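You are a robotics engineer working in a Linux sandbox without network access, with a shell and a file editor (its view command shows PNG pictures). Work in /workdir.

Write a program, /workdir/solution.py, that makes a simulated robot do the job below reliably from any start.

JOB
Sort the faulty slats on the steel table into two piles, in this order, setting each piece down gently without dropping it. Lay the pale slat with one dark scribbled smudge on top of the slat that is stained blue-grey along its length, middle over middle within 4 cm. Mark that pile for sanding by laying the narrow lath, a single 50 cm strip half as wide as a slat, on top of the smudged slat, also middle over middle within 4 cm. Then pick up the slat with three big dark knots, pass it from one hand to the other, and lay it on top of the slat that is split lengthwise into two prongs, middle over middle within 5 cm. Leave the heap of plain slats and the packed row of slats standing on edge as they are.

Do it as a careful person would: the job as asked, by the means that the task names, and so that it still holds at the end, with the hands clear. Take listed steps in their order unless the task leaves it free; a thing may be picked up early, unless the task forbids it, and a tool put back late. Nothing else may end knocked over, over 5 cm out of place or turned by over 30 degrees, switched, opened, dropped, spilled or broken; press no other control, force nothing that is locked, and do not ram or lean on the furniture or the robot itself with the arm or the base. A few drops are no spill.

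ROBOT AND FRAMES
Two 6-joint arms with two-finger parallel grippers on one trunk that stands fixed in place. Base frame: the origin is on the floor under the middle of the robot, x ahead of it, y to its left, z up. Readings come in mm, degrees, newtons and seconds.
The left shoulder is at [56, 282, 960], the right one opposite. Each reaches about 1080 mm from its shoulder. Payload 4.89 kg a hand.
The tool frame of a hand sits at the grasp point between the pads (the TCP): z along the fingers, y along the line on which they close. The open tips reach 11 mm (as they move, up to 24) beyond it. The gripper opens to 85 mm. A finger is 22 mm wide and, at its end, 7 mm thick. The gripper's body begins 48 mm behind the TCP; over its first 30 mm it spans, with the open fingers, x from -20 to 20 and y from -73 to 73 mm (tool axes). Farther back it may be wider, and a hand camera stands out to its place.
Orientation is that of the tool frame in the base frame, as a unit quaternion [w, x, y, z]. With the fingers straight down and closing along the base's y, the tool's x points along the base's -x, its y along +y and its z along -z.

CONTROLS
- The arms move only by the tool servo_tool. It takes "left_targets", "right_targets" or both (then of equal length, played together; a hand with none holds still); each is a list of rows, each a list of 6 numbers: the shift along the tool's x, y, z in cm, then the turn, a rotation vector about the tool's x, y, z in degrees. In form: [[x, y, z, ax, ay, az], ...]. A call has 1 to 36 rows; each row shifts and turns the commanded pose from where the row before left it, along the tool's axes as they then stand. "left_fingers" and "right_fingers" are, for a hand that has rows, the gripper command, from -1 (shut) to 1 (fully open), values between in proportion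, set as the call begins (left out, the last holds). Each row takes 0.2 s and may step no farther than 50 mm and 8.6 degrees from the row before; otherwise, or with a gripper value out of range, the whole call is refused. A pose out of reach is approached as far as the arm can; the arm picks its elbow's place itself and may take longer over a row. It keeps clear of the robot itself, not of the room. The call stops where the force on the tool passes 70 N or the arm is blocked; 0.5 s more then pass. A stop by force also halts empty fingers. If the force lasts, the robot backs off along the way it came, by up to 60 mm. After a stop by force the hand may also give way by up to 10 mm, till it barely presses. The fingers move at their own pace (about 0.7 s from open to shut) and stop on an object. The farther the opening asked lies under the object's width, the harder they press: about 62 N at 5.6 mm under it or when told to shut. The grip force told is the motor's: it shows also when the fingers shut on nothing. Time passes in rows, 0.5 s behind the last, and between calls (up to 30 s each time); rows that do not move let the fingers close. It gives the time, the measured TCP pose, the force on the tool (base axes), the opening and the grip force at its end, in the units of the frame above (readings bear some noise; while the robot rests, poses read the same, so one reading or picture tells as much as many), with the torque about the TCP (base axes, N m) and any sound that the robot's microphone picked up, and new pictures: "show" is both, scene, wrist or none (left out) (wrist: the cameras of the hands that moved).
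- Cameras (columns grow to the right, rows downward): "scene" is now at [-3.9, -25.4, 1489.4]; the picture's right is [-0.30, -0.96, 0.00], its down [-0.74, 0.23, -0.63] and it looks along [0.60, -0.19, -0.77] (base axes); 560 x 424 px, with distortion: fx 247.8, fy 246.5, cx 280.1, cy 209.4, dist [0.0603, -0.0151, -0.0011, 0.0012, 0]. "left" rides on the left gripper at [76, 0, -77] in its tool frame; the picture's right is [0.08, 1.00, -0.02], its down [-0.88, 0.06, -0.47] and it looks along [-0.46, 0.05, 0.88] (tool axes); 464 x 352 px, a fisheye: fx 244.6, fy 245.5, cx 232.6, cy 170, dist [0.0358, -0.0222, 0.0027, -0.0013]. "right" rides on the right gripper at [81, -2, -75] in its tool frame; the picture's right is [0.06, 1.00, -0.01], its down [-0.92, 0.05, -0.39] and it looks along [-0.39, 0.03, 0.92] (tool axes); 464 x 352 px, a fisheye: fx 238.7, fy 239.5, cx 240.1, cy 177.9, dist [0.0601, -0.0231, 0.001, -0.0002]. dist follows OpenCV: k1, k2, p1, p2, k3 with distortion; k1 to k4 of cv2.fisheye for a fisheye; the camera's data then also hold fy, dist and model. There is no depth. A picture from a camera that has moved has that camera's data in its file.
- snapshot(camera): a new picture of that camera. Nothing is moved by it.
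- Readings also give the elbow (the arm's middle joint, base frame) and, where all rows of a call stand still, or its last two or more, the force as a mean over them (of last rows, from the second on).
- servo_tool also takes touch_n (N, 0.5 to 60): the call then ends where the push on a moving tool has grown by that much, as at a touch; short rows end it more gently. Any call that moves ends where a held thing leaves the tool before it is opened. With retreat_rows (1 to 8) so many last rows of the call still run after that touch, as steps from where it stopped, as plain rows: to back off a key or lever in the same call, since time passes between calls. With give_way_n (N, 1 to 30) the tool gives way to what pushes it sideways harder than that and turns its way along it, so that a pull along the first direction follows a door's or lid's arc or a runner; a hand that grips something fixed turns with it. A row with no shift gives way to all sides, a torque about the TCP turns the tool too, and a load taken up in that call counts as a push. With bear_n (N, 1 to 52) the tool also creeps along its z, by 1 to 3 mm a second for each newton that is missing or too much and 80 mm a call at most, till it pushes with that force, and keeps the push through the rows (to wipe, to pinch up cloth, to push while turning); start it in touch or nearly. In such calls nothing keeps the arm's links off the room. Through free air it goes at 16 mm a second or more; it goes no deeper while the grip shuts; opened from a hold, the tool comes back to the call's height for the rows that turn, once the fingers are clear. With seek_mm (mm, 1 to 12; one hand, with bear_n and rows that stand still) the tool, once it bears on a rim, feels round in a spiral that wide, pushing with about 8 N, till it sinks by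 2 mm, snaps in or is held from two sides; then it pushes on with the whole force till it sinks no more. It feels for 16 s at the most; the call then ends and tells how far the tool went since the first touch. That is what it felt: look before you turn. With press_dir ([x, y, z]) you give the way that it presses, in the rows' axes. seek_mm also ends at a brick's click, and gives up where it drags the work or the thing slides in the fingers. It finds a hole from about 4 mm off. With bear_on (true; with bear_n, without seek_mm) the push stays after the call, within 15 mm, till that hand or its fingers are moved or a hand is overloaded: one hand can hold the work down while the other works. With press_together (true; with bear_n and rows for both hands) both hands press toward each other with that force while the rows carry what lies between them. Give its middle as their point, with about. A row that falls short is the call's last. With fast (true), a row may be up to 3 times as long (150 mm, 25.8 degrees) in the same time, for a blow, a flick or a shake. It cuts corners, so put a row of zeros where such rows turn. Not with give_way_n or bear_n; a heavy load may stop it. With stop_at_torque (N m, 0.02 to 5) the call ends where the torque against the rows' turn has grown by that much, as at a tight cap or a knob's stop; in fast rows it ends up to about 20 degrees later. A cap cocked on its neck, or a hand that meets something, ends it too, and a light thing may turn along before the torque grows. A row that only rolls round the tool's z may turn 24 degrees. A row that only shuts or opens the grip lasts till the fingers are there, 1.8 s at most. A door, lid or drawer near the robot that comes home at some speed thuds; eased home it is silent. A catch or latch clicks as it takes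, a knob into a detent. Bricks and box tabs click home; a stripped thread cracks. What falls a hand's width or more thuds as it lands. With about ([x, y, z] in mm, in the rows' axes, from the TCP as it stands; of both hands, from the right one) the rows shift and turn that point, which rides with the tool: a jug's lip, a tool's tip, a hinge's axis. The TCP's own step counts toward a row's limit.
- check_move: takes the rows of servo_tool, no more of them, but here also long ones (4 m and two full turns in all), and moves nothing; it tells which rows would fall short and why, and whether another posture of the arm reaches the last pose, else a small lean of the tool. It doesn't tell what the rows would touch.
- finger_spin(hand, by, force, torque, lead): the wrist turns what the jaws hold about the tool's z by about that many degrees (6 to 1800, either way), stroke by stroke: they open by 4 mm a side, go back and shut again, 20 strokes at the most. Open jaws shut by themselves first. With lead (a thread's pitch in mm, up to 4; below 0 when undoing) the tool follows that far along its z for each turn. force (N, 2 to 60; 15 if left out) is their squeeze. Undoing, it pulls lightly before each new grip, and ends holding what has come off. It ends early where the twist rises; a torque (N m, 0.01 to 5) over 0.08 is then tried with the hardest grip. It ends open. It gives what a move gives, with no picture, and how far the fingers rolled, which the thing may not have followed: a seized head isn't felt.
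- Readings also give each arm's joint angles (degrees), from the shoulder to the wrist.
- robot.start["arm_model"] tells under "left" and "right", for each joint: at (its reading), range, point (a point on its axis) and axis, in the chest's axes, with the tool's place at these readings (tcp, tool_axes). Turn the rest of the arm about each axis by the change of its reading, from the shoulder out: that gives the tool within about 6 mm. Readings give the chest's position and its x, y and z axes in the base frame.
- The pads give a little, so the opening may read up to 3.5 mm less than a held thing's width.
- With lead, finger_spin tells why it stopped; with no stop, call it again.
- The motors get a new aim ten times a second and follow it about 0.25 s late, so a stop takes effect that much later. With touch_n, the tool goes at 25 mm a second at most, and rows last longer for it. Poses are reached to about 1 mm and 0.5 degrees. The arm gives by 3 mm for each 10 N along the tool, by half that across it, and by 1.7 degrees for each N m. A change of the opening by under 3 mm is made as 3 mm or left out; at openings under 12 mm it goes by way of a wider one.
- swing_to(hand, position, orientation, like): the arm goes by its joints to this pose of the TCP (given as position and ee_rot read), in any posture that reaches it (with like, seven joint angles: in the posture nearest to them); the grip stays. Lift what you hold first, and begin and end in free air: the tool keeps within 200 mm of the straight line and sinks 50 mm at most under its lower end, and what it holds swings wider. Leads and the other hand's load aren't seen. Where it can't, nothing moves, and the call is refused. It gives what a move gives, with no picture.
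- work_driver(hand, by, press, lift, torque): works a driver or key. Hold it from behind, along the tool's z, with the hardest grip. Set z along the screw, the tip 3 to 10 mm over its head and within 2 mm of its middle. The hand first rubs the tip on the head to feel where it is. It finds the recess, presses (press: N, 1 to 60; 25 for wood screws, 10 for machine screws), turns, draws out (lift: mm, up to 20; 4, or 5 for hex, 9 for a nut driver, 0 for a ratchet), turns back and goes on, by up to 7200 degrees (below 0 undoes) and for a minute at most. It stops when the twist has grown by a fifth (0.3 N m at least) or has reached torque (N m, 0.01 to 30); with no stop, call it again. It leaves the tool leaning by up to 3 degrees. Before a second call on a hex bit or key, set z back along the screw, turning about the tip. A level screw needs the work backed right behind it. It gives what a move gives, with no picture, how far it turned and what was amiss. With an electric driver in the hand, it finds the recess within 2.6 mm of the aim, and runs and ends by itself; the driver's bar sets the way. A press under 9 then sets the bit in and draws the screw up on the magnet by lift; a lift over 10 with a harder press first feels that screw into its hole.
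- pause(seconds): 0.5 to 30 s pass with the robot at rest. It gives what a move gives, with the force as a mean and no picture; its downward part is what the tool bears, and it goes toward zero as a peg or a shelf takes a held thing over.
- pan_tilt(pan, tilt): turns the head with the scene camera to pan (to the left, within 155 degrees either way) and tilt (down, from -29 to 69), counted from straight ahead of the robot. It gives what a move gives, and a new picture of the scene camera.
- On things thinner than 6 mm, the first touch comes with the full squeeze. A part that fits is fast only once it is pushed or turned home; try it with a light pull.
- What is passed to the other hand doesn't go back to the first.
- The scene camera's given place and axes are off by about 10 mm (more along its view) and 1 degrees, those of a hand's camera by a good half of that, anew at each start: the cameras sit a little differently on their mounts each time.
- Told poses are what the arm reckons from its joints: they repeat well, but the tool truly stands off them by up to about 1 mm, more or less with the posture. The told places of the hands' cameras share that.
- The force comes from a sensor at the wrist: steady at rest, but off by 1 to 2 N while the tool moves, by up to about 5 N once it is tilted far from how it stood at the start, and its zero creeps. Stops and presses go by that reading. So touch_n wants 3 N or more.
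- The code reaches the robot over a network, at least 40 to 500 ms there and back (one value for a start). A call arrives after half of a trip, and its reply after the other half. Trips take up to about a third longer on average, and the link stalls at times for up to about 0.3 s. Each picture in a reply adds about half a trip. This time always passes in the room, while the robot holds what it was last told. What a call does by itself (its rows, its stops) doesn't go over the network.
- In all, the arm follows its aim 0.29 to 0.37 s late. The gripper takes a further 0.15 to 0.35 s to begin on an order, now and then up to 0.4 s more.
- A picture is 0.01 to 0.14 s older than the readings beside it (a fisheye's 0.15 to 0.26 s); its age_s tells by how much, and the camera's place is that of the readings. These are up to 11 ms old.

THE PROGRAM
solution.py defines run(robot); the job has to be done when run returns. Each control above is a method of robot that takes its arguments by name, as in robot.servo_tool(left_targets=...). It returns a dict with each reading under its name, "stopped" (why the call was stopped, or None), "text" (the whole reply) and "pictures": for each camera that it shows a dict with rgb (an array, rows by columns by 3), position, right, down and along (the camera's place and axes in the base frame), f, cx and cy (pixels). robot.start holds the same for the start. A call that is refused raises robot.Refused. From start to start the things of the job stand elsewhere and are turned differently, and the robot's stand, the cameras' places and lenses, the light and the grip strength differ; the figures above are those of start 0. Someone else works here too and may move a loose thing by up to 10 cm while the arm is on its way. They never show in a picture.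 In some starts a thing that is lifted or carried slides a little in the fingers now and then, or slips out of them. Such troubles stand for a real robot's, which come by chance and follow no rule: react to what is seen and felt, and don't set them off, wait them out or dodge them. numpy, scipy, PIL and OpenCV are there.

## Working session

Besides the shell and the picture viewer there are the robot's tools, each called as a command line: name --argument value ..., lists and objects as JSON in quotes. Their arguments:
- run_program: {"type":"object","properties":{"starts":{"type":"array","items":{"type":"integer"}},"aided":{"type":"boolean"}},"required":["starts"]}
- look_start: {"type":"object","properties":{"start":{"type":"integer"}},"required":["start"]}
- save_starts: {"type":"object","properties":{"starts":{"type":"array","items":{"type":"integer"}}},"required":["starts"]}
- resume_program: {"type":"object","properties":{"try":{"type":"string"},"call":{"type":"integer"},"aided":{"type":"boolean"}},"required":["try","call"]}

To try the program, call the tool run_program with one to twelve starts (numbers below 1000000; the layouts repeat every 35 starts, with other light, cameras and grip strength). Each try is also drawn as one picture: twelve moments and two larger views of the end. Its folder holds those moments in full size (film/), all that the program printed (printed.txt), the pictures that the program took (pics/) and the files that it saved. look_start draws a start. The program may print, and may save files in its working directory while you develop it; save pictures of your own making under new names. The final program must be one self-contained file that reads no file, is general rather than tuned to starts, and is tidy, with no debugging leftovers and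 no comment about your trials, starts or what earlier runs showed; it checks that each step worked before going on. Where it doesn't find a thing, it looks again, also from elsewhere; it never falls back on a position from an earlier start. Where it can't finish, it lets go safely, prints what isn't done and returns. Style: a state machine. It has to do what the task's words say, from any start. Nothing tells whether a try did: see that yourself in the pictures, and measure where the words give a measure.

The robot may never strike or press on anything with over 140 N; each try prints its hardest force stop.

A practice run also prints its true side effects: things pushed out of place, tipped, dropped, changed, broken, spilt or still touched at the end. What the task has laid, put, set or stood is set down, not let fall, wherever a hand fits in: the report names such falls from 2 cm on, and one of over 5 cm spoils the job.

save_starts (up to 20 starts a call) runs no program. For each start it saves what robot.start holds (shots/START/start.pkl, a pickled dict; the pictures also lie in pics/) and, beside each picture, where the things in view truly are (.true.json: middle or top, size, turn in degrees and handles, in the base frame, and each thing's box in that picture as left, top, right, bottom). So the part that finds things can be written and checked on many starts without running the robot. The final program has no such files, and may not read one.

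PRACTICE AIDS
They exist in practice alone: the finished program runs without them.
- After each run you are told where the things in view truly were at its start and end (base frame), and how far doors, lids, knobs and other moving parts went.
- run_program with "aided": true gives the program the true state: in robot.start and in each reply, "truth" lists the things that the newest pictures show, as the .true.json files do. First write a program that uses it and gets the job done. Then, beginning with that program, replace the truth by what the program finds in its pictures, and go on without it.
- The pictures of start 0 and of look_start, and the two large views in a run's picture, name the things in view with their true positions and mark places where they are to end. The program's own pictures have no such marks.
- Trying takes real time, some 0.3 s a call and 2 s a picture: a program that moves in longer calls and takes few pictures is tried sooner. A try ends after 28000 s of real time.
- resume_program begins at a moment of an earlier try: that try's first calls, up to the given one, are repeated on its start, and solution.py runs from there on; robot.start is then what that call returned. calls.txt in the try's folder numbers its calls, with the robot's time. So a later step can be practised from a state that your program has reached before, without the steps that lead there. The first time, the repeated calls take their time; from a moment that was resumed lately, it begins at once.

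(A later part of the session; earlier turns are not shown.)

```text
truly, at the start (base frame, mm): grubby slat middle [829.0, 8.0, 794.0], turned -5.0 degrees; blue-stained slat middle [819.0, 100.0, 791.0], turned 0.0 degrees; narrow lath middle [791.0, -71.0, 792.0], turned -5.0 degrees; slat with big knots middle [792.0, -246.0, 791.0], turned -6.0 degrees; split slat middle [805.0, -146.0, 793.0], turned -7.0 degrees; stacked slat middle [725.0, 225.0, 860.0], turned -5.0 degrees; stacked slat middle [714.0, 266.0, 859.0], turned -5.0 degrees; stacked slat middle [731.0, 244.0, 860.0], turned -5.0 degrees; stacked slat middle [748.0, 204.0, 859.0], turned -5.0 degrees; stacked slat middle [729.0, 304.0, 860.0], turned -5.0 degrees; stacked slat middle [742.0, 283.0, 859.0], turned -5.0 degrees; stacked slat middle [731.0, 264.0, 807.0], turned -5.0 degrees; stacked slat middle [740.0, 323.0, 860.0], turned -5.0 degrees; stacked slat middle [750.0, 204.0, 807.0], turned -5.0 degrees; stacked slat middle [750.0, 242.0, 807.0], turned -5.0 degrees; stacked slat middle [744.0, 343.0, 860.0], turned -5.0 degrees
truly, at the end (base frame, mm): grubby slat middle [820.0, 99.0, 811.0], turned 0.0 degrees; blue-stained slat middle [819.0, 100.0, 791.0], turned 0.0 degrees; narrow lath middle [820.0, 99.0, 833.0], turned 0.0 degrees; slat with big knots middle [805.0, -146.0, 813.0], turned 174.0 degrees; split slat middle [804.0, -147.0, 793.0], turned -7.0 degrees; wooden slat middle [815.0, -443.0, 801.0], turned 14.0 degrees; stacked slat middle [748.0, 204.0, 859.0], turned -5.0 degrees; stacked slat middle [725.0, 225.0, 860.0], turned -5.0 degrees; wooden slat middle [823.0, -644.0, 823.0], turned -12.0 degrees; stacked slat middle [750.0, 204.0, 807.0], turned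 -5.0 degrees; stacked slat middle [731.0, 244.0, 860.0], turned -5.0 degrees; stacked slat middle [714.0, 266.0, 859.0], turned -5.0 degrees
.3 raise r [ 743. -240.  918.] [742.7, -241.0, 918.4] F [0.4, 0.2, -4.3] T [-0.01, 0.06, -0.03] w 56.0 50.4  
      * knotty [793.0, -245.0, 821.0] -6.0 -> [792.0, -246.0, 902.0] -6.0 0 [892.0, 912.0]
51 87.8 turn r [ 695. -195.  918.] [694.9, -196.2, 917.6] F [1.8, 0.2, -2.9] T [-0.07, 0.21, 0.09] w 56.0 49.8  
      * knotty [792.0, -246.0, 902.0] -6.0 -> [694.0, -146.0, 901.0] 91.0 0 [889.0, 913.0]
52 92.1 come l [ 695.  -37. 1008.] [695.6, -34.7, 1007.8] F [0.5, -0.9, -1.9] T [0.04, 0.07, -0.03] w 85.1 0.1  
53 94.1 come2 l [695. -97. 963.] [694.2, -98.5, 962.8] F [1.2, -1.1, -1.6] T [0.07, 0.16, -0.05] w 85.1 0.0  
54 96.8 down l [695. -97. 918.] [694.8, -96.7, 917.0] F [0.9, -0.6, -1.0] T [0.02, 0.12, -0.03] w 85.1 0.1  
55 99.2 shut l [695. -97. 917.] [694.4, -96.6, 917.3] F [-1.2, -1.2, -0.7] T [0.28, 0.05, -0.01] w 56.0 50.1  
56 101.3 open r [ 695. -196.  918.] [694.7, -195.5, 917.5] F [0.9, 0.6, -0.6] T [-0.04, 0.11, 0.05] w 85.1 0.1  
57 103.0 away r [ 695. -226.  998.] [694.4, -226.0, 997.2] F [0.9, 0.7, -1.0] T [-0.03, 0.11, 0.04] w 85.1 0.1  
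58 105.9 watch:split r [ 551. -428. 1073.] [552.3, -427.9, 1074.6] F [1.0, 0.5, -0.6] T [-0.04, 0.13, 0.02] w 85.1 0.2  
59 109.1 turn l [ 756. -140.  918.] [757.0, -139.2, 918.1] F [1.2, -0.6, -1.1] T [0.05, 0.19, 0.02] w 56.0 50.0  
      * knotty [695.0, -146.0, 900.0] 90.0 -> [806.0, -144.0, 902.0] 174.0 0 [891.0, 913.0]
61 110.7 over:split l [ 756. -140.  853.] [756.0, -140.2, 852.5] F [1.5, -1.8, -0.6] T [0.22, 0.25, 0.08] w 56.0 49.3  
      * knotty [806.0, -144.0, 901.0] 174.0 -> [805.0, -145.0, 836.0] 174.0 1 [824.0, 847.0]
63 113.6 set l [ 756. -140.  821.] [756.6, -140.8, 829.9] F [0.7, -2.0, -0.6] T [0.27, -0.08, 0.1] w 56.0 49.6 stopped in row 11 (left hand): the force on the tool changed by as much as was asked; the commanded pose now lies on the row's line, as far along as the tool got ["stopped in row 11 (left hand): the force on the tool changed by as much as was asked; the commanded pose now lies on the row's line, as far along as the tool got"]
      * knotty [805.0, -145.0, 836.0] 174.0 -> [805.0, -146.0, 813.0] 174.0 0 [803.0, 824.0]
64 115.5 open l [ 757. -141.  830.] [755.5, -140.6, 830.0] F [1.6, -1.5, -0.3] T [0.18, 0.17, 0.04] w 68.3 0.1  
65 117.2 clear:knotty l [ 757. -141.  920.] [756.3, -140.7, 920.0] F [0.8, -1.5, -0.8] T [0.17, 0.05, 0.06] w 68.3 0.0  
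66 119.1 check:knotty l [ 656. -130. 1063.] [655.8, -130.8, 1062.2] F [1.8, -0.7, -1.0] T [0.1, 0.26, 0.0] w 85.1 0.1

start 7: the program ran to its end; ended at 131 s after 66 calls; force stops 0; side effects: none; picture: runs/004_start7/film.png
truly, at the start (base frame, mm): grubby slat middle [847.0, 78.0, 786.0], turned -5.0 degrees; blue-stained slat middle [844.0, 173.0, 783.0], turned 0.0 degrees; narrow lath middle [830.0, 1.0, 784.0], turned -2.0 degrees; slat with big knots middle [845.0, -186.0, 783.0], turned 2.0 degrees; split slat middle [834.0, -85.0, 785.0], turned 3.0 degrees; stacked slat middle [736.0, 332.0, 851.0], turned -2.0 degrees; stacked slat middle [749.0, 292.0, 852.0], turned -2.0 degrees; stacked slat middle [754.0, 311.0, 852.0], turned -2.0 degrees; stacked slat middle [749.0, 371.0, 852.0], turned -2.0 degrees; stacked slat middle [763.0, 351.0, 852.0], turned -2.0 degrees; stacked slat middle [759.0, 391.0, 852.0], turned -2.0 degrees; stacked slat middle [773.0, 272.0, 851.0], turned -2.0 degrees; stacked slat middle [762.0, 410.0, 852.0], turned -2.0 degrees; stacked slat middle [759.0, 430.0, 852.0], turned -2.0 degrees; stacked slat middle [753.0, 331.0, 799.0], turned -2.0 degrees; stacked slat middle [772.0, 310.0, 799.0], turned -2.0 degrees
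truly, at the end (base frame, mm): grubby slat middle [845.0, 173.0, 803.0], turned 0.0 degrees; blue-stained slat middle [844.0, 173.0, 783.0], turned 0.0 degrees; narrow lath middle [845.0, 172.0, 827.0], turned 0.0 degrees; slat with big knots middle [833.0, -85.0, 805.0], turned -177.0 degrees; split slat middle [834.0, -86.0, 785.0], turned 3.0 degrees; wooden slat middle [873.0, -371.0, 793.0], turned 17.0 degrees; wooden slat middle [891.0, -571.0, 815.0], turned -9.0 degrees; stacked slat middle [773.0, 272.0, 851.0], turned -2.0 degrees; wide slat middle [998.0, -402.0, 822.0], turned 25.0 degrees; stacked slat middle [749.0, 292.0, 852.0], turned -2.0 degrees
.0]
pitch 5
50 93.0 raise r [ 796. -188.  910.] [795.5, -188.1, 909.3] F [-0.1, -1.2, -2.8] T [0.15, 0.14, 0.04] w 56.0 82.8  
      * knotty [846.0, -186.0, 812.0] 2.0 -> [845.0, -186.0, 892.0] 2.0 0 [881.0, 903.0]
51 96.3 turn r [ 724. -134.  910.] [723.9, -134.4, 909.4] F [0.0, -0.3, -2.3] T [-0.06, 0.0, 0.05] w 56.0 84.0  
      * knotty [845.0, -186.0, 892.0] 2.0 -> [724.0, -84.0, 893.0] 90.0 1 [882.0, 903.0]
52 100.8 come l [ 724.   24. 1000.] [724.1, 24.9, 1000.0] F [1.2, 0.0, -0.6] T [-0.02, 0.17, -0.04] w 85.0 0.1  
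53 102.1 come2 l [724. -36. 955.] [723.8, -35.7, 954.2] F [1.6, 0.1, -0.7] T [-0.05, 0.21, -0.06] w 85.0 0.1  
54 105.6 down l [724. -36. 910.] [723.0, -36.5, 908.9] F [1.2, 0.2, -0.1] T [-0.03, 0.17, -0.04] w 85.0 0.1  
55 108.3 shut l [723. -36. 909.] [723.5, -36.2, 909.0] F [3.0, -0.1, 0.1] T [-0.03, 0.15, -0.09] w 56.0 84.7  
56 110.6 open r [ 724. -134.  909.] [723.8, -134.1, 909.2] F [-1.1, -0.6, 0.4] T [0.09, -0.14, 0.02] w 85.0 0.0  
57 112.4 away r [ 724. -164.  989.] [724.4, -164.8, 989.2] F [-0.6, -0.8, -0.1] T [0.1, -0.08, 0.02] w 85.0 0.1  
58 114.6 watch:split r [ 633. -407. 1065.] [632.6, -407.1, 1065.1] F [-0.7, -1.1, 0.0] T [0.16, -0.06, 0.03] w 85.0 0.1  
59 118.4 turn l [785. -88. 910.] [784.4, -87.8, 909.8] F [0.0, -0.1, -1.7] T [0.02, 0.04, 0.0] w 56.0 84.6  
      * knotty [724.0, -84.0, 892.0] 90.0 -> [831.0, -86.0, 893.0] -177.0 0 [882.0, 904.0]
61 121.0 over:split l [785. -88. 845.] [786.0, -87.9, 845.2] F [-0.4, -0.3, -1.8] T [0.05, 0.0, 0.01] w 56.0 84.5  
      * knotty [831.0, -86.0, 893.0] -177.0 -> [833.0, -86.0, 829.0] -177.0 1 [818.0, 839.0]
63 124.2 set l [785. -88. 813.] [785.4, -87.1, 822.0] F [-0.5, -1.5, 0.3] T [0.18, -0.19, 0.03] w 56.0 84.8 stopped in row 11 (left hand): the force on the tool changed by as much as was asked; the commanded pose now lies on the row's line, as far along as the tool got ["stopped in row 11 (left hand): the force on the tool changed by as much as was asked; the commanded pose now lies on the row's line, as far along as the tool got"]
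      * knotty [833.0, -86.0, 828.0] -177.0 -> [833.0, -85.0, 805.0] -177.0 0 [795.0, 816.0]
64 127.0 open l [785. -87. 822.] [785.1, -87.5, 820.3] F [0.0, -0.7, -1.4] T [0.13, -0.06, 0.02] w 67.9 0.0  
65 128.7 clear:knotty l [785. -87. 912.] [785.2, -86.3, 912.1] F [-0.7, -0.9, -2.3] T [0.16, -0.2, 0.03] w 67.9 0.1  
66 130.7 check:knotty l [ 683.  -93. 1055.] [684.0, -92.1, 1055.5] F [-0.1, -0.4, 0.7] T [0.06, -0.02, 0.0] w 85.0 0.2

start 8: the program ran to its end; ended at 128 s after 66 calls; force stops 0; side effects: none; picture: runs/004_start8/film.png
truly, at the start (base frame, mm): grubby slat middle [857.0, 103.0, 789.0], turned 3.0 degrees; blue-stained slat middle [862.0, 208.0, 787.0], turned 1.0 degrees; narrow lath middle [846.0, 25.0, 788.0], turned 2.0 degrees; slat with big knots middle [881.0, -147.0, 787.0], turned 6.0 degrees; split slat middle [864.0, -50.0, 788.0], turned 2.0 degrees; stacked slat middle [730.0, 350.0, 855.0], turned 2.0 degrees; stacked slat middle [746.0, 311.0, 856.0], turned 2.0 degrees; stacked slat middle [750.0, 330.0, 855.0], turned 2.0 degrees; stacked slat middle [741.0, 390.0, 855.0], turned 2.0 degrees; stacked slat middle [757.0, 371.0, 855.0], turned 2.0 degrees; stacked slat middle [771.0, 292.0, 855.0], turned 2.0 degrees; stacked slat middle [750.0, 410.0, 855.0], turned 2.0 degrees; stacked slat middle [751.0, 430.0, 856.0], turned 2.0 degrees; stacked slat middle [748.0, 350.0, 803.0], turned 2.0 degrees; stacked slat middle [747.0, 449.0, 856.0], turned 2.0 degrees; stacked slat middle [769.0, 331.0, 803.0], turned 2.0 degrees
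truly, at the end (base frame, mm): grubby slat middle [863.0, 208.0, 807.0], turned 1.0 degrees; blue-stained slat middle [862.0, 208.0, 787.0], turned 1.0 degrees; narrow lath middle [863.0, 208.0, 829.0], turned 1.0 degrees; slat with big knots middle [866.0, -50.0, 808.0], turned -178.0 degrees; split slat middle [864.0, -50.0, 788.0], turned 2.0 degrees; wooden slat middle [913.0, -342.0, 796.0], turned 21.0 degrees; stacked slat middle [771.0, 292.0, 855.0], turned 2.0 degrees; wooden slat middle [944.0, -541.0, 819.0], turned -5.0 degrees; stacked slat middle [746.0, 311.0, 856.0], turned 2.0 degrees; stacked slat middle [774.0, 292.0, 803.0], turned 2.0 degrees; stacked slat middle [750.0, 330.0, 855.0], turned 2.0 degrees
 1 [807.0, 828.0]
pitch 5
50 93.9 raise r [ 832. -152.  914.] [831.9, -152.1, 913.8] F [-0.1, -0.3, -2.8] T [0.04, 0.01, 0.01] w 56.1 39.4  
      * knotty [882.0, -148.0, 818.0] 6.0 -> [881.0, -148.0, 897.0] 6.0 1 [887.0, 908.0]
51 97.2 turn r [754. -99. 914.] [754.8, -98.8, 914.2] F [-0.4, 0.9, -1.9] T [-0.19, -0.05, -0.06] w 56.1 39.7  
      * knotty [881.0, -148.0, 897.0] 6.0 -> [756.0, -50.0, 897.0] 89.0 0 [886.0, 908.0]
52 100.8 come l [ 754.   59. 1004.] [754.1, 58.9, 1004.2] F [-0.1, 0.0, -0.6] T [-0.02, -0.02, 0.02] w 85.1 0.1  
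53 102.0 come2 l [754.  -1. 959.] [754.2, -0.8, 958.2] F [-0.6, 0.1, -0.1] T [-0.01, -0.1, 0.04] w 85.1 0.1  
54 104.6 down l [754.  -1. 914.] [754.2, -0.7, 913.2] F [0.4, -0.3, 0.5] T [0.06, 0.04, 0.0] w 85.1 0.0  
55 107.2 shut l [754.  -1. 913.] [754.9, -0.3, 914.0] F [2.7, 0.2, 0.4] T [0.02, 0.13, 0.1] w 56.1 39.1  
56 109.6 open r [754. -99. 914.] [754.9, -99.0, 913.5] F [-0.4, 1.1, 0.1] T [-0.12, -0.03, -0.04] w 85.1 0.0  
57 111.3 away r [ 755. -129.  994.] [754.5, -129.0, 993.8] F [-0.3, 1.1, -0.5] T [-0.1, -0.03, -0.05] w 85.1 0.0  
58 114.3 watch:split r [ 657. -369. 1068.] [657.1, -368.5, 1068.8] F [-0.4, 0.7, -0.2] T [-0.07, -0.07, -0.04] w 85.1 0.1  
59 117.9 turn l [815. -52. 914.] [814.9, -51.6, 913.8] F [0.7, -0.2, -0.4] T [0.0, 0.17, -0.02] w 56.1 39.3  
      * knotty [754.0, -51.0, 895.0] 90.0 -> [865.0, -50.0, 896.0] -178.0 0 [885.0, 907.0]
61 119.6 over:split l [815. -52. 849.] [814.8, -51.7, 849.0] F [0.6, -0.6, 0.1] T [0.06, 0.17, 0.02] w 56.1 39.6  
      * knotty [865.0, -50.0, 896.0] -178.0 -> [865.0, -50.0, 832.0] -178.0 0 [821.0, 842.0]
63 122.8 set l [815. -52. 817.] [815.3, -51.4, 825.3] F [0.3, 0.0, 1.3] T [0.05, 0.16, -0.02] w 56.1 39.7 stopped in row 11 (left hand): the force on the tool changed by as much as was asked; the commanded pose now lies on the row's line, as far along as the tool got ["stopped in row 11 (left hand): the force on the tool changed by as much as was asked; the commanded pose now lies on the row's line, as far along as the tool got"]
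      * knotty [865.0, -50.0, 832.0] -178.0 -> [866.0, -49.0, 809.0] -178.0 1 [797.0, 820.0]
64 124.7 open l [815. -51. 825.] [815.4, -51.4, 825.3] F [0.8, -0.6, -0.4] T [0.07, 0.06, 0.03] w 68.3 0.1  
65 126.4 clear:knotty l [815. -51. 915.] [815.2, -51.7, 915.0] F [1.2, 0.1, -0.3] T [-0.02, 0.13, -0.01] w 68.3 0.1  
66 128.3 check:knotty l [ 716.  -55. 1058.] [715.3, -55.6, 1058.5] F [0.5, -0.3, -0.6] T [0.05, 0.07, 0.0] w 85.1 0.1

start 9: the program ran to its end; ended at 122 s after 66 calls; force stops 0; side effects: none; picture: runs/004_start9/film.png
truly, at the start (base frame, mm): grubby slat middle [842.0, 138.0, 797.0], turned 2.0 degrees; blue-stained slat middle [821.0, 245.0, 795.0], turned 3.0 degrees; narrow lath middle [820.0, 61.0, 796.0], turned 4.0 degrees; slat with big knots middle [812.0, -137.0, 795.0], turned -172.0 degrees; split slat middle [833.0, -27.0, 796.0], turned 9.0 degrees; stacked slat middle [708.0, 341.0, 864.0], turned 4.0 degrees; stacked slat middle [690.0, 379.0, 863.0], turned 4.0 degrees; stacked slat middle [711.0, 361.0, 863.0], turned 4.0 degrees; stacked slat middle [734.0, 324.0, 863.0], turned 4.0 degrees; stacked slat middle [716.0, 401.0, 863.0], turned 4.0 degrees; stacked slat middle [699.0, 420.0, 863.0], turned 4.0 degrees; stacked slat middle [736.0, 324.0, 811.0], turned 4.0 degrees; stacked slat middle [708.0, 381.0, 811.0], turned 4.0 degrees; stacked slat middle [707.0, 440.0, 864.0], turned 4.0 degrees; stacked slat middle [729.0, 362.0, 811.0], turned 4.0 degrees; stacked slat middle [742.0, 344.0, 811.0], turned 4.0 degrees
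truly, at the end (base frame, mm): grubby slat middle [821.0, 245.0, 815.0], turned 3.0 degrees; blue-stained slat middle [821.0, 245.0, 795.0], turned 3.0 degrees; narrow lath middle [820.0, 244.0, 838.0], turned 3.0 degrees; slat with big knots middle [833.0, -26.0, 816.0], turned 9.0 degrees; split slat middle [833.0, -27.0, 796.0], turned 9.0 degrees; wooden slat middle [903.0, -304.0, 804.0], turned 23.0 degrees; wooden slat middle [943.0, -501.0, 827.0], turned -3.0 degrees; stacked slat middle [734.0, 324.0, 863.0], turned 4.0 degrees; wide slat middle [1031.0, -321.0, 833.0], turned 31.0 degrees; stacked slat middle [708.0, 341.0, 864.0], turned 4.0 degrees
0] -172.0 0 [812.0, 834.0]
pitch 0
50 86.6 raise r [ 763. -144.  922.] [763.2, -144.5, 921.9] F [-0.3, 0.9, -3.6] T [-0.15, 0.05, -0.07] w 56.0 45.0  
      * knotty [812.0, -137.0, 823.0] -172.0 -> [812.0, -137.0, 905.0] -172.0 0 [894.0, 916.0]
51 90.0 turn r [723. -76. 922.] [722.5, -75.6, 921.9] F [0.9, 0.7, -4.0] T [-0.14, 0.13, 0.07] w 56.0 45.3  
      * knotty [812.0, -137.0, 905.0] -172.0 -> [722.0, -26.0, 905.0] -89.0 0 [894.0, 915.0]
52 93.7 come l [ 723.   82. 1012.] [723.4, 81.4, 1011.5] F [0.2, -0.4, 0.3] T [0.07, 0.05, -0.03] w 85.2 0.0  
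53 94.9 come2 l [723.  22. 967.] [722.6, 22.7, 966.8] F [0.1, -0.8, 0.0] T [0.11, 0.03, -0.01] w 85.2 0.0  
54 97.7 down l [723.  22. 922.] [722.7, 22.0, 921.3] F [0.1, -0.3, 0.2] T [0.07, 0.03, 0.0] w 85.2 0.1  
55 100.2 shut l [723.  22. 921.] [722.1, 22.4, 921.8] F [-2.2, 0.2, 1.0] T [0.14, -0.09, -0.05] w 56.0 45.5  
56 102.3 open r [723. -76. 922.] [722.9, -75.7, 921.8] F [0.8, 0.9, -1.1] T [-0.04, 0.12, 0.06] w 85.2 0.0  
57 104.1 away r [ 723. -106. 1002.] [722.8, -105.8, 1001.8] F [0.4, 0.8, -1.4] T [-0.03, 0.06, 0.03] w 85.2 0.1  
58 106.3 watch:split r [ 666. -369. 1076.] [667.3, -368.8, 1076.4] F [0.7, 1.4, -0.9] T [-0.17, 0.09, 0.02] w 85.2 0.1  
59 111.0 turn l [785. -35. 922.] [785.5, -34.5, 923.6] F [0.4, 0.0, -2.8] T [-0.03, 0.15, 0.02] w 56.0 45.4  
      * knotty [723.0, -27.0, 903.0] -90.0 -> [834.0, -26.0, 906.0] 10.0 0 [895.0, 917.0]
61 113.7 over:split l [785. -35. 857.] [784.1, -34.7, 856.1] F [0.7, -0.2, -2.4] T [0.0, 0.21, 0.03] w 56.0 45.7  
      * knotty [834.0, -26.0, 906.0] 10.0 -> [832.0, -27.0, 839.0] 10.0 0 [828.0, 850.0]
63 116.6 set l [785. -35. 825.] [784.3, -34.3, 835.1] F [0.6, -0.5, -2.3] T [0.01, 0.19, 0.07] w 56.0 45.8 stopped in row 10 (left hand): the force on the tool changed by as much as was asked; the commanded pose now lies on the row's line, as far along as the tool got ["stopped in row 10 (left hand): the force on the tool changed by as much as was asked; the commanded pose now lies on the row's line, as far along as the tool got"]
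      * knotty [832.0, -27.0, 839.0] 10.0 -> [832.0, -26.0, 817.0] 10.0 0 [807.0, 828.0]
64 118.5 open l [784. -34. 835.] [784.4, -34.3, 835.1] F [0.5, -0.3, -0.3] T [0.04, 0.05, 0.06] w 68.4 0.1  
65 120.3 clear:knotty l [784. -34. 925.] [784.5, -35.0, 924.7] F [0.7, -0.4, -0.5] T [0.04, 0.05, 0.03] w 68.4 0.1  
66 122.1 check:knotty l [ 685.  -49. 1066.] [684.0, -50.6, 1065.5] F [0.6, 0.1, 0.0] T [-0.03, 0.11, 0.01] w 85.2 0.0

start 10: the program ran to its end; ended at 149 s after 66 calls; force stops 0; side effects: none; picture: runs/004_start10/film.png
truly, at the start (base frame, mm): grubby slat middle [798.0, 156.0, 783.0], turned 0.0 degrees; blue-stained slat middle [783.0, 256.0, 781.0], turned 4.0 degrees; narrow lath middle [781.0, 74.0, 782.0], turned 4.0 degrees; slat with big knots middle [791.0, -118.0, 781.0], turned 11.0 degrees; split slat middle [803.0, -11.0, 781.0], turned 4.0 degrees; stacked slat middle [652.0, 393.0, 849.0], turned 4.0 degrees; stacked slat middle [670.0, 355.0, 851.0], turned 4.0 degrees; stacked slat middle [673.0, 374.0, 850.0], turned 4.0 degrees; stacked slat middle [661.0, 434.0, 850.0], turned 4.0 degrees; stacked slat middle [678.0, 415.0, 850.0], turned 4.0 degrees; stacked slat middle [669.0, 454.0, 850.0], turned 4.0 degrees; stacked slat middle [696.0, 337.0, 849.0], turned 4.0 degrees; stacked slat middle [670.0, 474.0, 850.0], turned 4.0 degrees; stacked slat middle [665.0, 493.0, 850.0], turned 4.0 degrees; stacked slat middle [670.0, 394.0, 797.0], turned 4.0 degrees; stacked slat middle [691.0, 376.0, 797.0], turned 4.0 degrees
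truly, at the end (base frame, mm): grubby slat middle [783.0, 256.0, 801.0], turned 4.0 degrees; blue-stained slat middle [783.0, 256.0, 781.0], turned 4.0 degrees; narrow lath middle [784.0, 255.0, 823.0], turned 4.0 degrees; slat with big knots middle [802.0, -11.0, 801.0], turned -176.0 degrees; split slat middle [803.0, -11.0, 781.0], turned 4.0 degrees; wooden slat middle [863.0, -291.0, 791.0], turned 23.0 degrees; stacked slat middle [696.0, 337.0, 849.0], turned 4.0 degrees; wooden slat middle [903.0, -488.0, 813.0], turned -3.0 degrees; stacked slat middle [670.0, 355.0, 851.0], turned 4.0 degrees; stacked slat middle [698.0, 338.0, 797.0], turned 4.0 degrees; stacked slat middle [673.0, 374.0, 850.0], turned 4.0 degrees
.0 0 [800.0, 822.0]
pitch 0
50 107.5 raise r [ 742. -127.  908.] [741.8, -127.4, 908.0] F [-0.7, -0.8, -2.7] T [0.09, 0.04, -0.03] w 56.0 84.4  
      * knotty [791.0, -117.0, 811.0] 11.0 -> [791.0, -117.0, 892.0] 11.0 0 [881.0, 903.0]
51 110.8 turn r [693. -60. 908.] [693.3, -59.8, 907.7] F [-0.6, -1.5, -2.5] T [0.13, -0.06, -0.08] w 56.0 84.6  
      * knotty [791.0, -117.0, 892.0] 11.0 -> [694.0, -10.0, 891.0] 90.0 0 [881.0, 902.0]
52 115.0 come l [693.  98. 998.] [692.7, 97.3, 997.8] F [0.9, -0.4, 0.1] T [0.08, 0.1, -0.02] w 85.1 0.1  
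53 116.5 come2 l [693.  38. 953.] [693.3, 38.6, 952.5] F [0.8, -0.5, 0.4] T [0.09, 0.08, -0.03] w 85.1 0.0  
54 119.5 down l [693.  38. 908.] [693.8, 38.3, 907.6] F [1.1, -0.7, 0.8] T [0.15, 0.13, -0.04] w 85.1 0.0  
55 122.6 shut l [694.  38. 908.] [693.8, 38.4, 907.8] F [0.9, -0.6, 0.5] T [0.17, -0.01, -0.04] w 56.0 85.1  
56 125.2 open r [693. -60. 908.] [693.5, -59.8, 907.8] F [-0.9, -0.8, -0.7] T [0.15, -0.14, -0.11] w 85.1 0.0  
57 127.3 away r [694. -90. 988.] [694.2, -90.1, 987.6] F [-0.6, -0.1, -1.7] T [0.1, -0.07, -0.1] w 85.1 0.0  
58 130.7 watch:split r [ 607. -337. 1061.] [607.0, -335.3, 1061.5] F [-0.4, -0.6, -0.9] T [0.11, -0.05, -0.06] w 85.1 0.0  
59 135.6 turn l [754. -14. 908.] [753.7, -14.4, 908.5] F [0.2, 0.0, -0.4] T [0.01, 0.1, 0.02] w 56.0 85.1  
      * knotty [694.0, -10.0, 891.0] 90.0 -> [801.0, -12.0, 892.0] -177.0 0 [881.0, 903.0]
61 137.8 over:split l [754. -14. 840.] [754.4, -14.5, 839.4] F [0.5, -0.1, -0.6] T [0.01, 0.12, 0.02] w 56.0 85.0  
      * knotty [801.0, -12.0, 892.0] -177.0 -> [802.0, -12.0, 823.0] -177.0 0 [812.0, 834.0]
63 141.4 set l [754. -14. 808.] [754.5, -14.1, 817.7] F [0.8, 0.0, 0.1] T [-0.03, 0.19, 0.0] w 56.0 85.2 stopped in row 10 (left hand): the force on the tool changed by as much as was asked; the commanded pose now lies on the row's line, as far along as the tool got ["stopped in row 10 (left hand): the force on the tool changed by as much as was asked; the commanded pose now lies on the row's line, as far along as the tool got"]
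      * knotty [802.0, -12.0, 823.0] -177.0 -> [802.0, -11.0, 801.0] -176.0 0 [791.0, 811.0]
64 144.4 open l [754. -14. 818.] [754.2, -14.3, 816.7] F [0.5, 0.0, -0.1] T [0.01, 0.04, 0.01] w 68.0 0.1  
65 146.4 clear:knotty l [754. -14. 908.] [753.7, -14.2, 907.6] F [0.4, 0.4, -0.7] T [-0.05, 0.01, -0.01] w 68.0 0.0  
66 148.5 check:knotty l [ 652.  -21. 1051.] [652.3, -20.5, 1051.5] F [0.4, -0.6, 0.4] T [0.09, 0.06, -0.02] w 85.1 0.2

start 11: the program ran to its end; ended at 130 s after 66 calls; force stops 0; side effects: none; picture: runs/004_start11/film.png
truly, at the start (base frame, mm): grubby slat middle [865.0, 126.0, 791.0], turned -1.0 degrees; blue-stained slat middle [853.0, 219.0, 788.0], turned 0.0 degrees; narrow lath middle [848.0, 36.0, 790.0], turned 1.0 degrees; slat with big knots middle [874.0, -142.0, 788.0], turned 2.0 degrees; split slat middle [864.0, -47.0, 788.0], turned -2.0 degrees; stacked slat middle [736.0, 362.0, 856.0], turned 1.0 degrees; stacked slat middle [751.0, 323.0, 858.0], turned 1.0 degrees; stacked slat middle [755.0, 343.0, 857.0], turned 1.0 degrees; stacked slat middle [776.0, 305.0, 856.0], turned 1.0 degrees; stacked slat middle [746.0, 402.0, 857.0], turned 1.0 degrees; stacked slat middle [762.0, 383.0, 857.0], turned 1.0 degrees; stacked slat middle [756.0, 422.0, 857.0], turned 1.0 degrees; stacked slat middle [757.0, 442.0, 857.0], turned 1.0 degrees; stacked slat middle [754.0, 461.0, 857.0], turned 1.0 degrees; stacked slat middle [753.0, 363.0, 804.0], turned 1.0 degrees; stacked slat middle [779.0, 305.0, 804.0], turned 1.0 degrees
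truly, at the end (base frame, mm): grubby slat middle [852.0, 219.0, 808.0], turned 0.0 degrees; blue-stained slat middle [853.0, 219.0, 788.0], turned 0.0 degrees; narrow lath middle [852.0, 219.0, 830.0], turned 0.0 degrees; slat with big knots middle [865.0, -47.0, 808.0], turned 177.0 degrees; split slat middle [864.0, -47.0, 788.0], turned -2.0 degrees; wooden slat middle [912.0, -331.0, 798.0], turned 20.0 degrees; stacked slat middle [776.0, 305.0, 856.0], turned 1.0 degrees; stacked slat middle [751.0, 323.0, 858.0], turned 1.0 degrees; stacked slat middle [779.0, 305.0, 804.0], turned 1.0 degrees; wooden slat middle [941.0, -530.0, 820.0], turned -6.0 degrees; stacked slat middle [755.0, 343.0, 857.0], turned 1.0 degrees; stacked slat middle [736.0, 362.0, 856.0], turned 1.0 degrees
.0, 829.0]
pitch 5
50 94.3 raise r [ 825. -144.  915.] [824.9, -143.2, 915.1] F [-0.3, 0.5, -1.2] T [-0.04, 0.08, -0.04] w 56.0 74.1  
      * knotty [874.0, -142.0, 819.0] 2.0 -> [874.0, -141.0, 899.0] 2.0 0 [889.0, 910.0]
51 97.7 turn r [754. -96. 915.] [753.9, -96.0, 914.0] F [-0.1, 1.2, -2.5] T [-0.22, -0.03, 0.01] w 56.0 74.9  
      * knotty [874.0, -141.0, 899.0] 2.0 -> [754.0, -47.0, 898.0] 90.0 0 [886.0, 909.0]
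52 102.2 come l [ 754.   62. 1005.] [753.1, 62.5, 1005.6] F [-0.5, 0.1, -0.6] T [-0.07, -0.08, 0.07] w 85.1 0.1  
53 103.4 come2 l [754.   2. 960.] [754.2, 1.7, 959.5] F [-0.7, 0.4, 0.6] T [-0.06, -0.1, 0.1] w 85.1 0.0  
54 106.0 down l [754.   2. 915.] [754.2, 2.8, 914.1] F [-0.4, 0.0, 0.2] T [-0.02, -0.06, 0.08] w 85.1 0.0  
55 108.7 shut l [754.   3. 914.] [754.2, 2.9, 914.3] F [-0.6, -0.1, 0.7] T [-0.03, 0.04, 0.09] w 56.0 74.6  
56 110.8 open r [754. -95. 914.] [754.2, -95.2, 914.1] F [-0.6, 0.8, -0.5] T [-0.09, -0.1, -0.02] w 85.1 0.0  
57 112.6 away r [ 754. -125.  994.] [754.3, -125.8, 994.1] F [-0.4, 0.5, -1.0] T [-0.04, -0.05, -0.02] w 85.1 0.1  
58 114.8 watch:split r [ 635. -350. 1068.] [636.1, -351.4, 1068.0] F [-0.7, 0.8, -0.1] T [-0.12, -0.1, -0.04] w 85.1 0.1  
59 118.3 turn l [815. -45. 915.] [815.4, -45.0, 914.6] F [0.8, 0.2, -0.8] T [-0.02, 0.16, -0.03] w 56.0 74.3  
      * knotty [754.0, -47.0, 897.0] 90.0 -> [865.0, -46.0, 898.0] 178.0 0 [887.0, 909.0]
61 120.9 over:split l [815. -45. 847.] [814.8, -46.0, 847.4] F [0.7, 0.3, -1.0] T [-0.02, 0.14, -0.03] w 56.0 74.2  
      * knotty [865.0, -46.0, 898.0] 178.0 -> [864.0, -47.0, 831.0] 178.0 1 [819.0, 843.0]
63 123.9 set l [815. -45. 815.] [815.7, -45.3, 825.1] F [0.6, -0.1, -0.7] T [-0.04, -0.18, -0.02] w 56.0 74.2 stopped in row 11 (left hand): the force on the tool changed by as much as was asked; the commanded pose now lies on the row's line, as far along as the tool got ["stopped in row 11 (left hand): the force on the tool changed by as much as was asked; the commanded pose now lies on the row's line, as far along as the tool got"]
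      * knotty [864.0, -47.0, 831.0] 178.0 -> [865.0, -47.0, 808.0] 177.0 0 [798.0, 819.0]
64 125.8 open l [816. -45. 825.] [815.4, -45.2, 825.1] F [0.3, 0.4, -0.6] T [-0.04, 0.03, -0.03] w 68.0 0.1  
65 127.6 clear:knotty l [816. -45. 915.] [815.7, -45.0, 915.0] F [0.6, 0.0, -1.1] T [0.02, 0.04, -0.02] w 68.0 0.2  
66 130.3 check:knotty l [ 715.  -39. 1058.] [716.1, -39.6, 1057.1] F [-0.6, -0.3, 0.6] T [0.04, -0.11, -0.01] w 85.1 0.1

start 12: the program ran to its end; ended at 157 s after 66 calls; force stops 0; side effects: none; picture: runs/004_start12/film.png
truly, at the start (base frame, mm): grubby slat middle [887.0, 69.0, 790.0], turned -1.0 degrees; blue-stained slat middle [864.0, 170.0, 788.0], turned -2.0 degrees; narrow lath middle [853.0, -14.0, 789.0], turned 0.0 degrees; slat with big knots middle [879.0, -186.0, 788.0], turned 1.0 degrees; split slat middle [861.0, -96.0, 788.0], turned 2.0 degrees; stacked slat middle [751.0, 316.0, 856.0], turned 0.0 degrees; stacked slat middle [765.0, 276.0, 857.0], turned 0.0 degrees; stacked slat middle [769.0, 295.0, 857.0], turned 0.0 degrees; stacked slat middle [762.0, 355.0, 857.0], turned 0.0 degrees; stacked slat middle [778.0, 336.0, 856.0], turned 0.0 degrees; stacked slat middle [773.0, 375.0, 857.0], turned 0.0 degrees; stacked slat middle [789.0, 257.0, 856.0], turned 0.0 degrees; stacked slat middle [775.0, 395.0, 857.0], turned 0.0 degrees; stacked slat middle [771.0, 414.0, 857.0], turned 0.0 degrees; stacked slat middle [768.0, 316.0, 804.0], turned 0.0 degrees; stacked slat middle [788.0, 295.0, 804.0], turned 0.0 degrees
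truly, at the end (base frame, mm): grubby slat middle [864.0, 170.0, 808.0], turned -2.0 degrees; blue-stained slat middle [864.0, 170.0, 788.0], turned -2.0 degrees; narrow lath middle [864.0, 169.0, 830.0], turned -3.0 degrees; slat with big knots middle [861.0, -97.0, 808.0], turned -178.0 degrees; split slat middle [861.0, -96.0, 788.0], turned 2.0 degrees; wooden slat middle [904.0, -383.0, 798.0], turned 19.0 degrees; wooden slat middle [928.0, -583.0, 820.0], turned -7.0 degrees; stacked slat middle [789.0, 257.0, 856.0], turned 0.0 degrees; stacked slat middle [765.0, 276.0, 857.0], turned 0.0 degrees; stacked slat middle [792.0, 257.0, 804.0], turned 0.0 degrees; wide slat middle [1031.0, -411.0, 826.0], turned 27.0 degrees; stacked slat middle [769.0, 295.0, 857.0], turned 0.0 degrees
tch 10
50 114.6 raise r [ 830. -187.  915.] [830.2, -187.4, 914.4] F [-1.3, 0.1, -1.9] T [-0.05, -0.07, -0.04] w 55.9 71.4  
      * knotty [880.0, -187.0, 818.0] 0.0 -> [880.0, -187.0, 898.0] 0.0 0 [886.0, 910.0]
51 118.4 turn r [ 751. -145.  915.] [750.9, -145.0, 914.7] F [-0.5, -1.1, -2.3] T [0.09, -0.06, -0.02] w 55.9 71.2  
      * knotty [880.0, -187.0, 898.0] 0.0 -> [751.0, -95.0, 898.0] 90.0 1 [887.0, 910.0]
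52 122.4 come l [ 751.   13. 1005.] [750.9, 13.2, 1005.5] F [-1.2, -0.2, 0.6] T [0.03, -0.16, 0.04] w 85.1 0.1  
53 124.0 come2 l [751. -47. 960.] [751.8, -46.7, 959.2] F [-0.8, 0.3, 0.6] T [-0.03, -0.15, 0.05] w 85.1 0.2  
54 127.1 down l [751. -47. 915.] [750.9, -46.8, 914.7] F [-1.1, -0.7, 1.1] T [0.12, -0.16, 0.08] w 85.1 0.0  
55 130.2 shut l [751. -47. 915.] [751.0, -46.7, 914.7] F [0.1, 0.7, 0.9] T [0.1, -0.36, 0.11] w 55.9 71.3  
56 132.6 open r [ 751. -146.  915.] [750.9, -145.5, 915.2] F [-0.2, -0.1, -0.7] T [0.05, -0.03, -0.02] w 85.1 0.0  
57 134.7 away r [ 751. -176.  995.] [750.8, -175.0, 994.4] F [-0.6, -0.2, -0.2] T [0.06, -0.07, -0.06] w 85.1 0.0  
58 137.3 watch:split r [ 654. -415. 1068.] [654.0, -415.6, 1069.5] F [-0.3, -0.1, 0.2] T [0.0, -0.04, -0.03] w 85.1 0.1  
59 141.4 turn l [812. -98. 915.] [811.6, -97.0, 914.7] F [-0.2, -0.4, 0.8] T [0.03, 0.09, 0.07] w 55.9 71.0  
      * knotty [750.0, -96.0, 898.0] 90.0 -> [860.0, -96.0, 899.0] -178.0 0 [888.0, 910.0]
61 144.8 over:split l [812. -98. 847.] [812.5, -99.0, 847.8] F [-0.2, -0.4, 0.5] T [0.05, 0.11, 0.05] w 55.9 71.6  
      * knotty [860.0, -96.0, 900.0] -178.0 -> [861.0, -98.0, 832.0] -178.0 0 [821.0, 843.0]
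63 149.0 set l [812. -98. 815.] [812.3, -98.3, 823.9] F [-6.8, 2.9, 11.3] T [-0.45, 0.34, 0.02] w 55.9 71.9 stopped in row 12 (left hand): the force on the tool changed by as much as was asked; the commanded pose now lies on the row's line, as far along as the tool got ["stopped in row 12 (left hand): the force on the tool changed by as much as was asked; the commanded pose now lies on the row's line, as far along as the tool got"]
      * knotty [861.0, -98.0, 832.0] -178.0 -> [861.0, -97.0, 808.0] -178.0 0 [798.0, 818.0]
64 152.1 open l [812. -98. 824.] [812.0, -97.9, 822.7] F [-0.2, -0.1, 0.7] T [0.01, 0.01, 0.04] w 68.1 0.0  
65 154.1 clear:knotty l [812. -98. 914.] [812.1, -98.1, 914.3] F [0.1, 0.1, 0.2] T [-0.01, 0.04, 0.01] w 68.1 0.1  
66 156.3 check:knotty l [ 711. -102. 1058.] [711.6, -102.3, 1058.2] F [0.3, -0.6, 0.4] T [0.09, 0.05, 0.0] w 85.1 0.1
```

```bash
cd /workdir && cat > dev/chk.py <<'E'
import pickle, glob, numpy as np
for d in sorted(glob.glob('runs/00[34]_*')):
    log=pickle.load(open(d+'/log.pkl','rb'))
    out=[]
    for (t0,r0,a),(t1,r1,b) in zip(log,log[1:]):
        for k in a:
            m=np.linalg.norm(np.subtract(a[k]['centre'],b[k]['centre']))
            if m>3 and not t1.startswith(('lift','raise','over','set','turn','beside')): out.append((t1,k,round(m)))
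    print(d,out,[ (t,r['left_force']) for t,r,_ in log if t=='set'], [round(r['left_grip_width'],1) for t,r,_ in log if t=='shut'])
E
python3 dev/chk.py
cat > dev/cam.py <<'E'
import numpy as np, cv2
def project(c,P):
    q=(P-c['position'])@np.array([c['right'],c['down'],c['along']]).T
    x,y,z=q[...,0],q[...,1],q[...,2]
    k=c['dist']
    if c['model']=='fisheye':
        r=np.hypot(x,y)+1e-9; t=np.arctan2(r,z); t2=t*t
        s=t*(1+t2*(k[0]+t2*(k[1]+t2*(k[2]+t2*k[3]))))/r
        u,v=x*s,y*s
    else:
        x=x/z;y=y/z;r2=x*x+y*y; s=1+r2*(k[0]+r2*(k[1]+r2*k[4]))
        u=x*s+2*k[2]*x*y+k[3]*(r2+2*x*x); v=y*s+k[2]*(r2+2*y*y)+2*k[3]*x*y
    return np.stack([c['f']*u+c['cx'],c['fy']*v+c['cy']],-1)
def ortho(c,z,x0=520,x1=1200,y0=-400,y1=400,res=2):
    X,Y=np.meshgrid(np.arange(x1,x0,-res),np.arange(y1,y0,-res),indexing='ij')
    uv=project(c,np.stack([X,Y,X*0+z],-1)).astype(np.float32)
    return cv2.remap(c['rgb'],uv[...,0],uv[...,1],cv2.INTER_LINEAR)
E
cat > dev/v2.py <<'E'
import pickle, glob, sys
from cam import *
rows=[]
for s in [1,3,4,6,8,10]:
    log=pickle.load(open(f'runs/004_start{s}/log.pkl','rb'))
    t,r,tr=[l for l in log if l[0]=='view:smudged'][0]
    c=tr['smudged']['centre']
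    o=ortho(r['pictures']['left'],tr['blue']['foot_top_z'][1],c[0]-320,c[0]+320,c[1]-220,c[1]+230,1.5)[:426,:300]
    f=np.log(o.astype(np.float32)+12)
    w=f[...,0]-f[...,2]
    rows.append(np.hstack([o[...,::-1],cv2.applyColorMap(np.clip(128+w*200,0,255).astype(np.uint8),cv2.COLORMAP_TURBO)]))
cv2.imwrite('dev/a.png',np.vstack([np.hstack(rows[:3]),np.hstack(rows[3:])]))
E
python3 dev/v2.py
```

```text
runs/003_start0 [] [('set', [0.2, -0.1, -1.0]), ('set', [-0.8, 0.2, -0.3]), ('set', [-0.2, 0.3, 0.6])] [55.9, 28.1, 85.3, 55.9]
runs/004_start1 [] [('set', [-0.3, 0.5, -1.9]), ('set', [0.0, -0.5, -1.1]), ('set', [0.9, -0.4, -0.1])] [55.6, 27.6, 85.0, 55.3]
runs/004_start10 [] [('set', [-0.2, -0.1, -2.3]), ('set', [0.0, -0.5, -0.9]), ('set', [0.8, 0.0, 0.1])] [56.8, 28.0, 85.1, 56.0]
runs/004_start11 [] [('set', [-0.1, -0.3, 0.7]), ('set', [-0.4, 0.2, -0.6]), ('set', [0.6, -0.1, -0.7])] [56.0, 27.9, 85.1, 56.0]
runs/004_start12 [] [('set', [0.3, 0.4, -1.2]), ('set', [-0.5, -0.2, 1.2]), ('set', [-6.8, 2.9, 11.3])] [56.2, 28.1, 85.1, 55.9]
runs/004_start2 [] [('set', [-0.9, -0.8, -2.5]), ('set', [-0.9, 0.0, -0.4]), ('set', [0.0, -0.6, 0.0])] [56.4, 28.0, 85.2, 56.0]
runs/004_start3 [] [('set', [0.4, 0.0, -2.0]), ('set', [0.0, -0.7, -1.5]), ('set', [0.8, -0.5, 0.1])] [56.0, 28.8, 85.3, 56.0]
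runs/004_start4 [] [('set', [0.4, -0.5, 0.9]), ('set', [0.2, -0.3, -0.5]), ('set', [-0.1, -0.8, 1.3])] [56.8, 28.4, 85.2, 56.8]
runs/004_start5 [] [('set', [-0.7, 0.1, -1.7]), ('set', [-0.3, 0.1, -1.9]), ('set', [0.2, 0.0, -1.1])] [56.4, 28.1, 84.8, 55.9]
runs/004_start6 [] [('set', [1.6, -0.5, -2.8]), ('set', [2.2, 0.1, 4.5]), ('set', [0.7, -2.0, -0.6])] [56.0, 28.0, 85.1, 56.0]
runs/004_start7 [] [('set', [1.2, 0.2, 0.5]), ('set', [-0.5, 0.2, 0.7]), ('set', [-0.5, -1.5, 0.3])] [56.0, 29.7, 85.0, 56.0]
runs/004_start8 [] [('set', [-0.1, 0.2, -1.6]), ('set', [-0.1, -0.9, 0.2]), ('set', [0.3, 0.0, 1.3])] [56.1, 28.1, 85.1, 56.1]
runs/004_start9 [] [('set', [0.1, -0.3, -2.1]), ('set', [0.1, -0.3, -0.3]), ('set', [0.6, -0.5, -2.3])] [56.4, 28.0, 85.2, 56.0]
```

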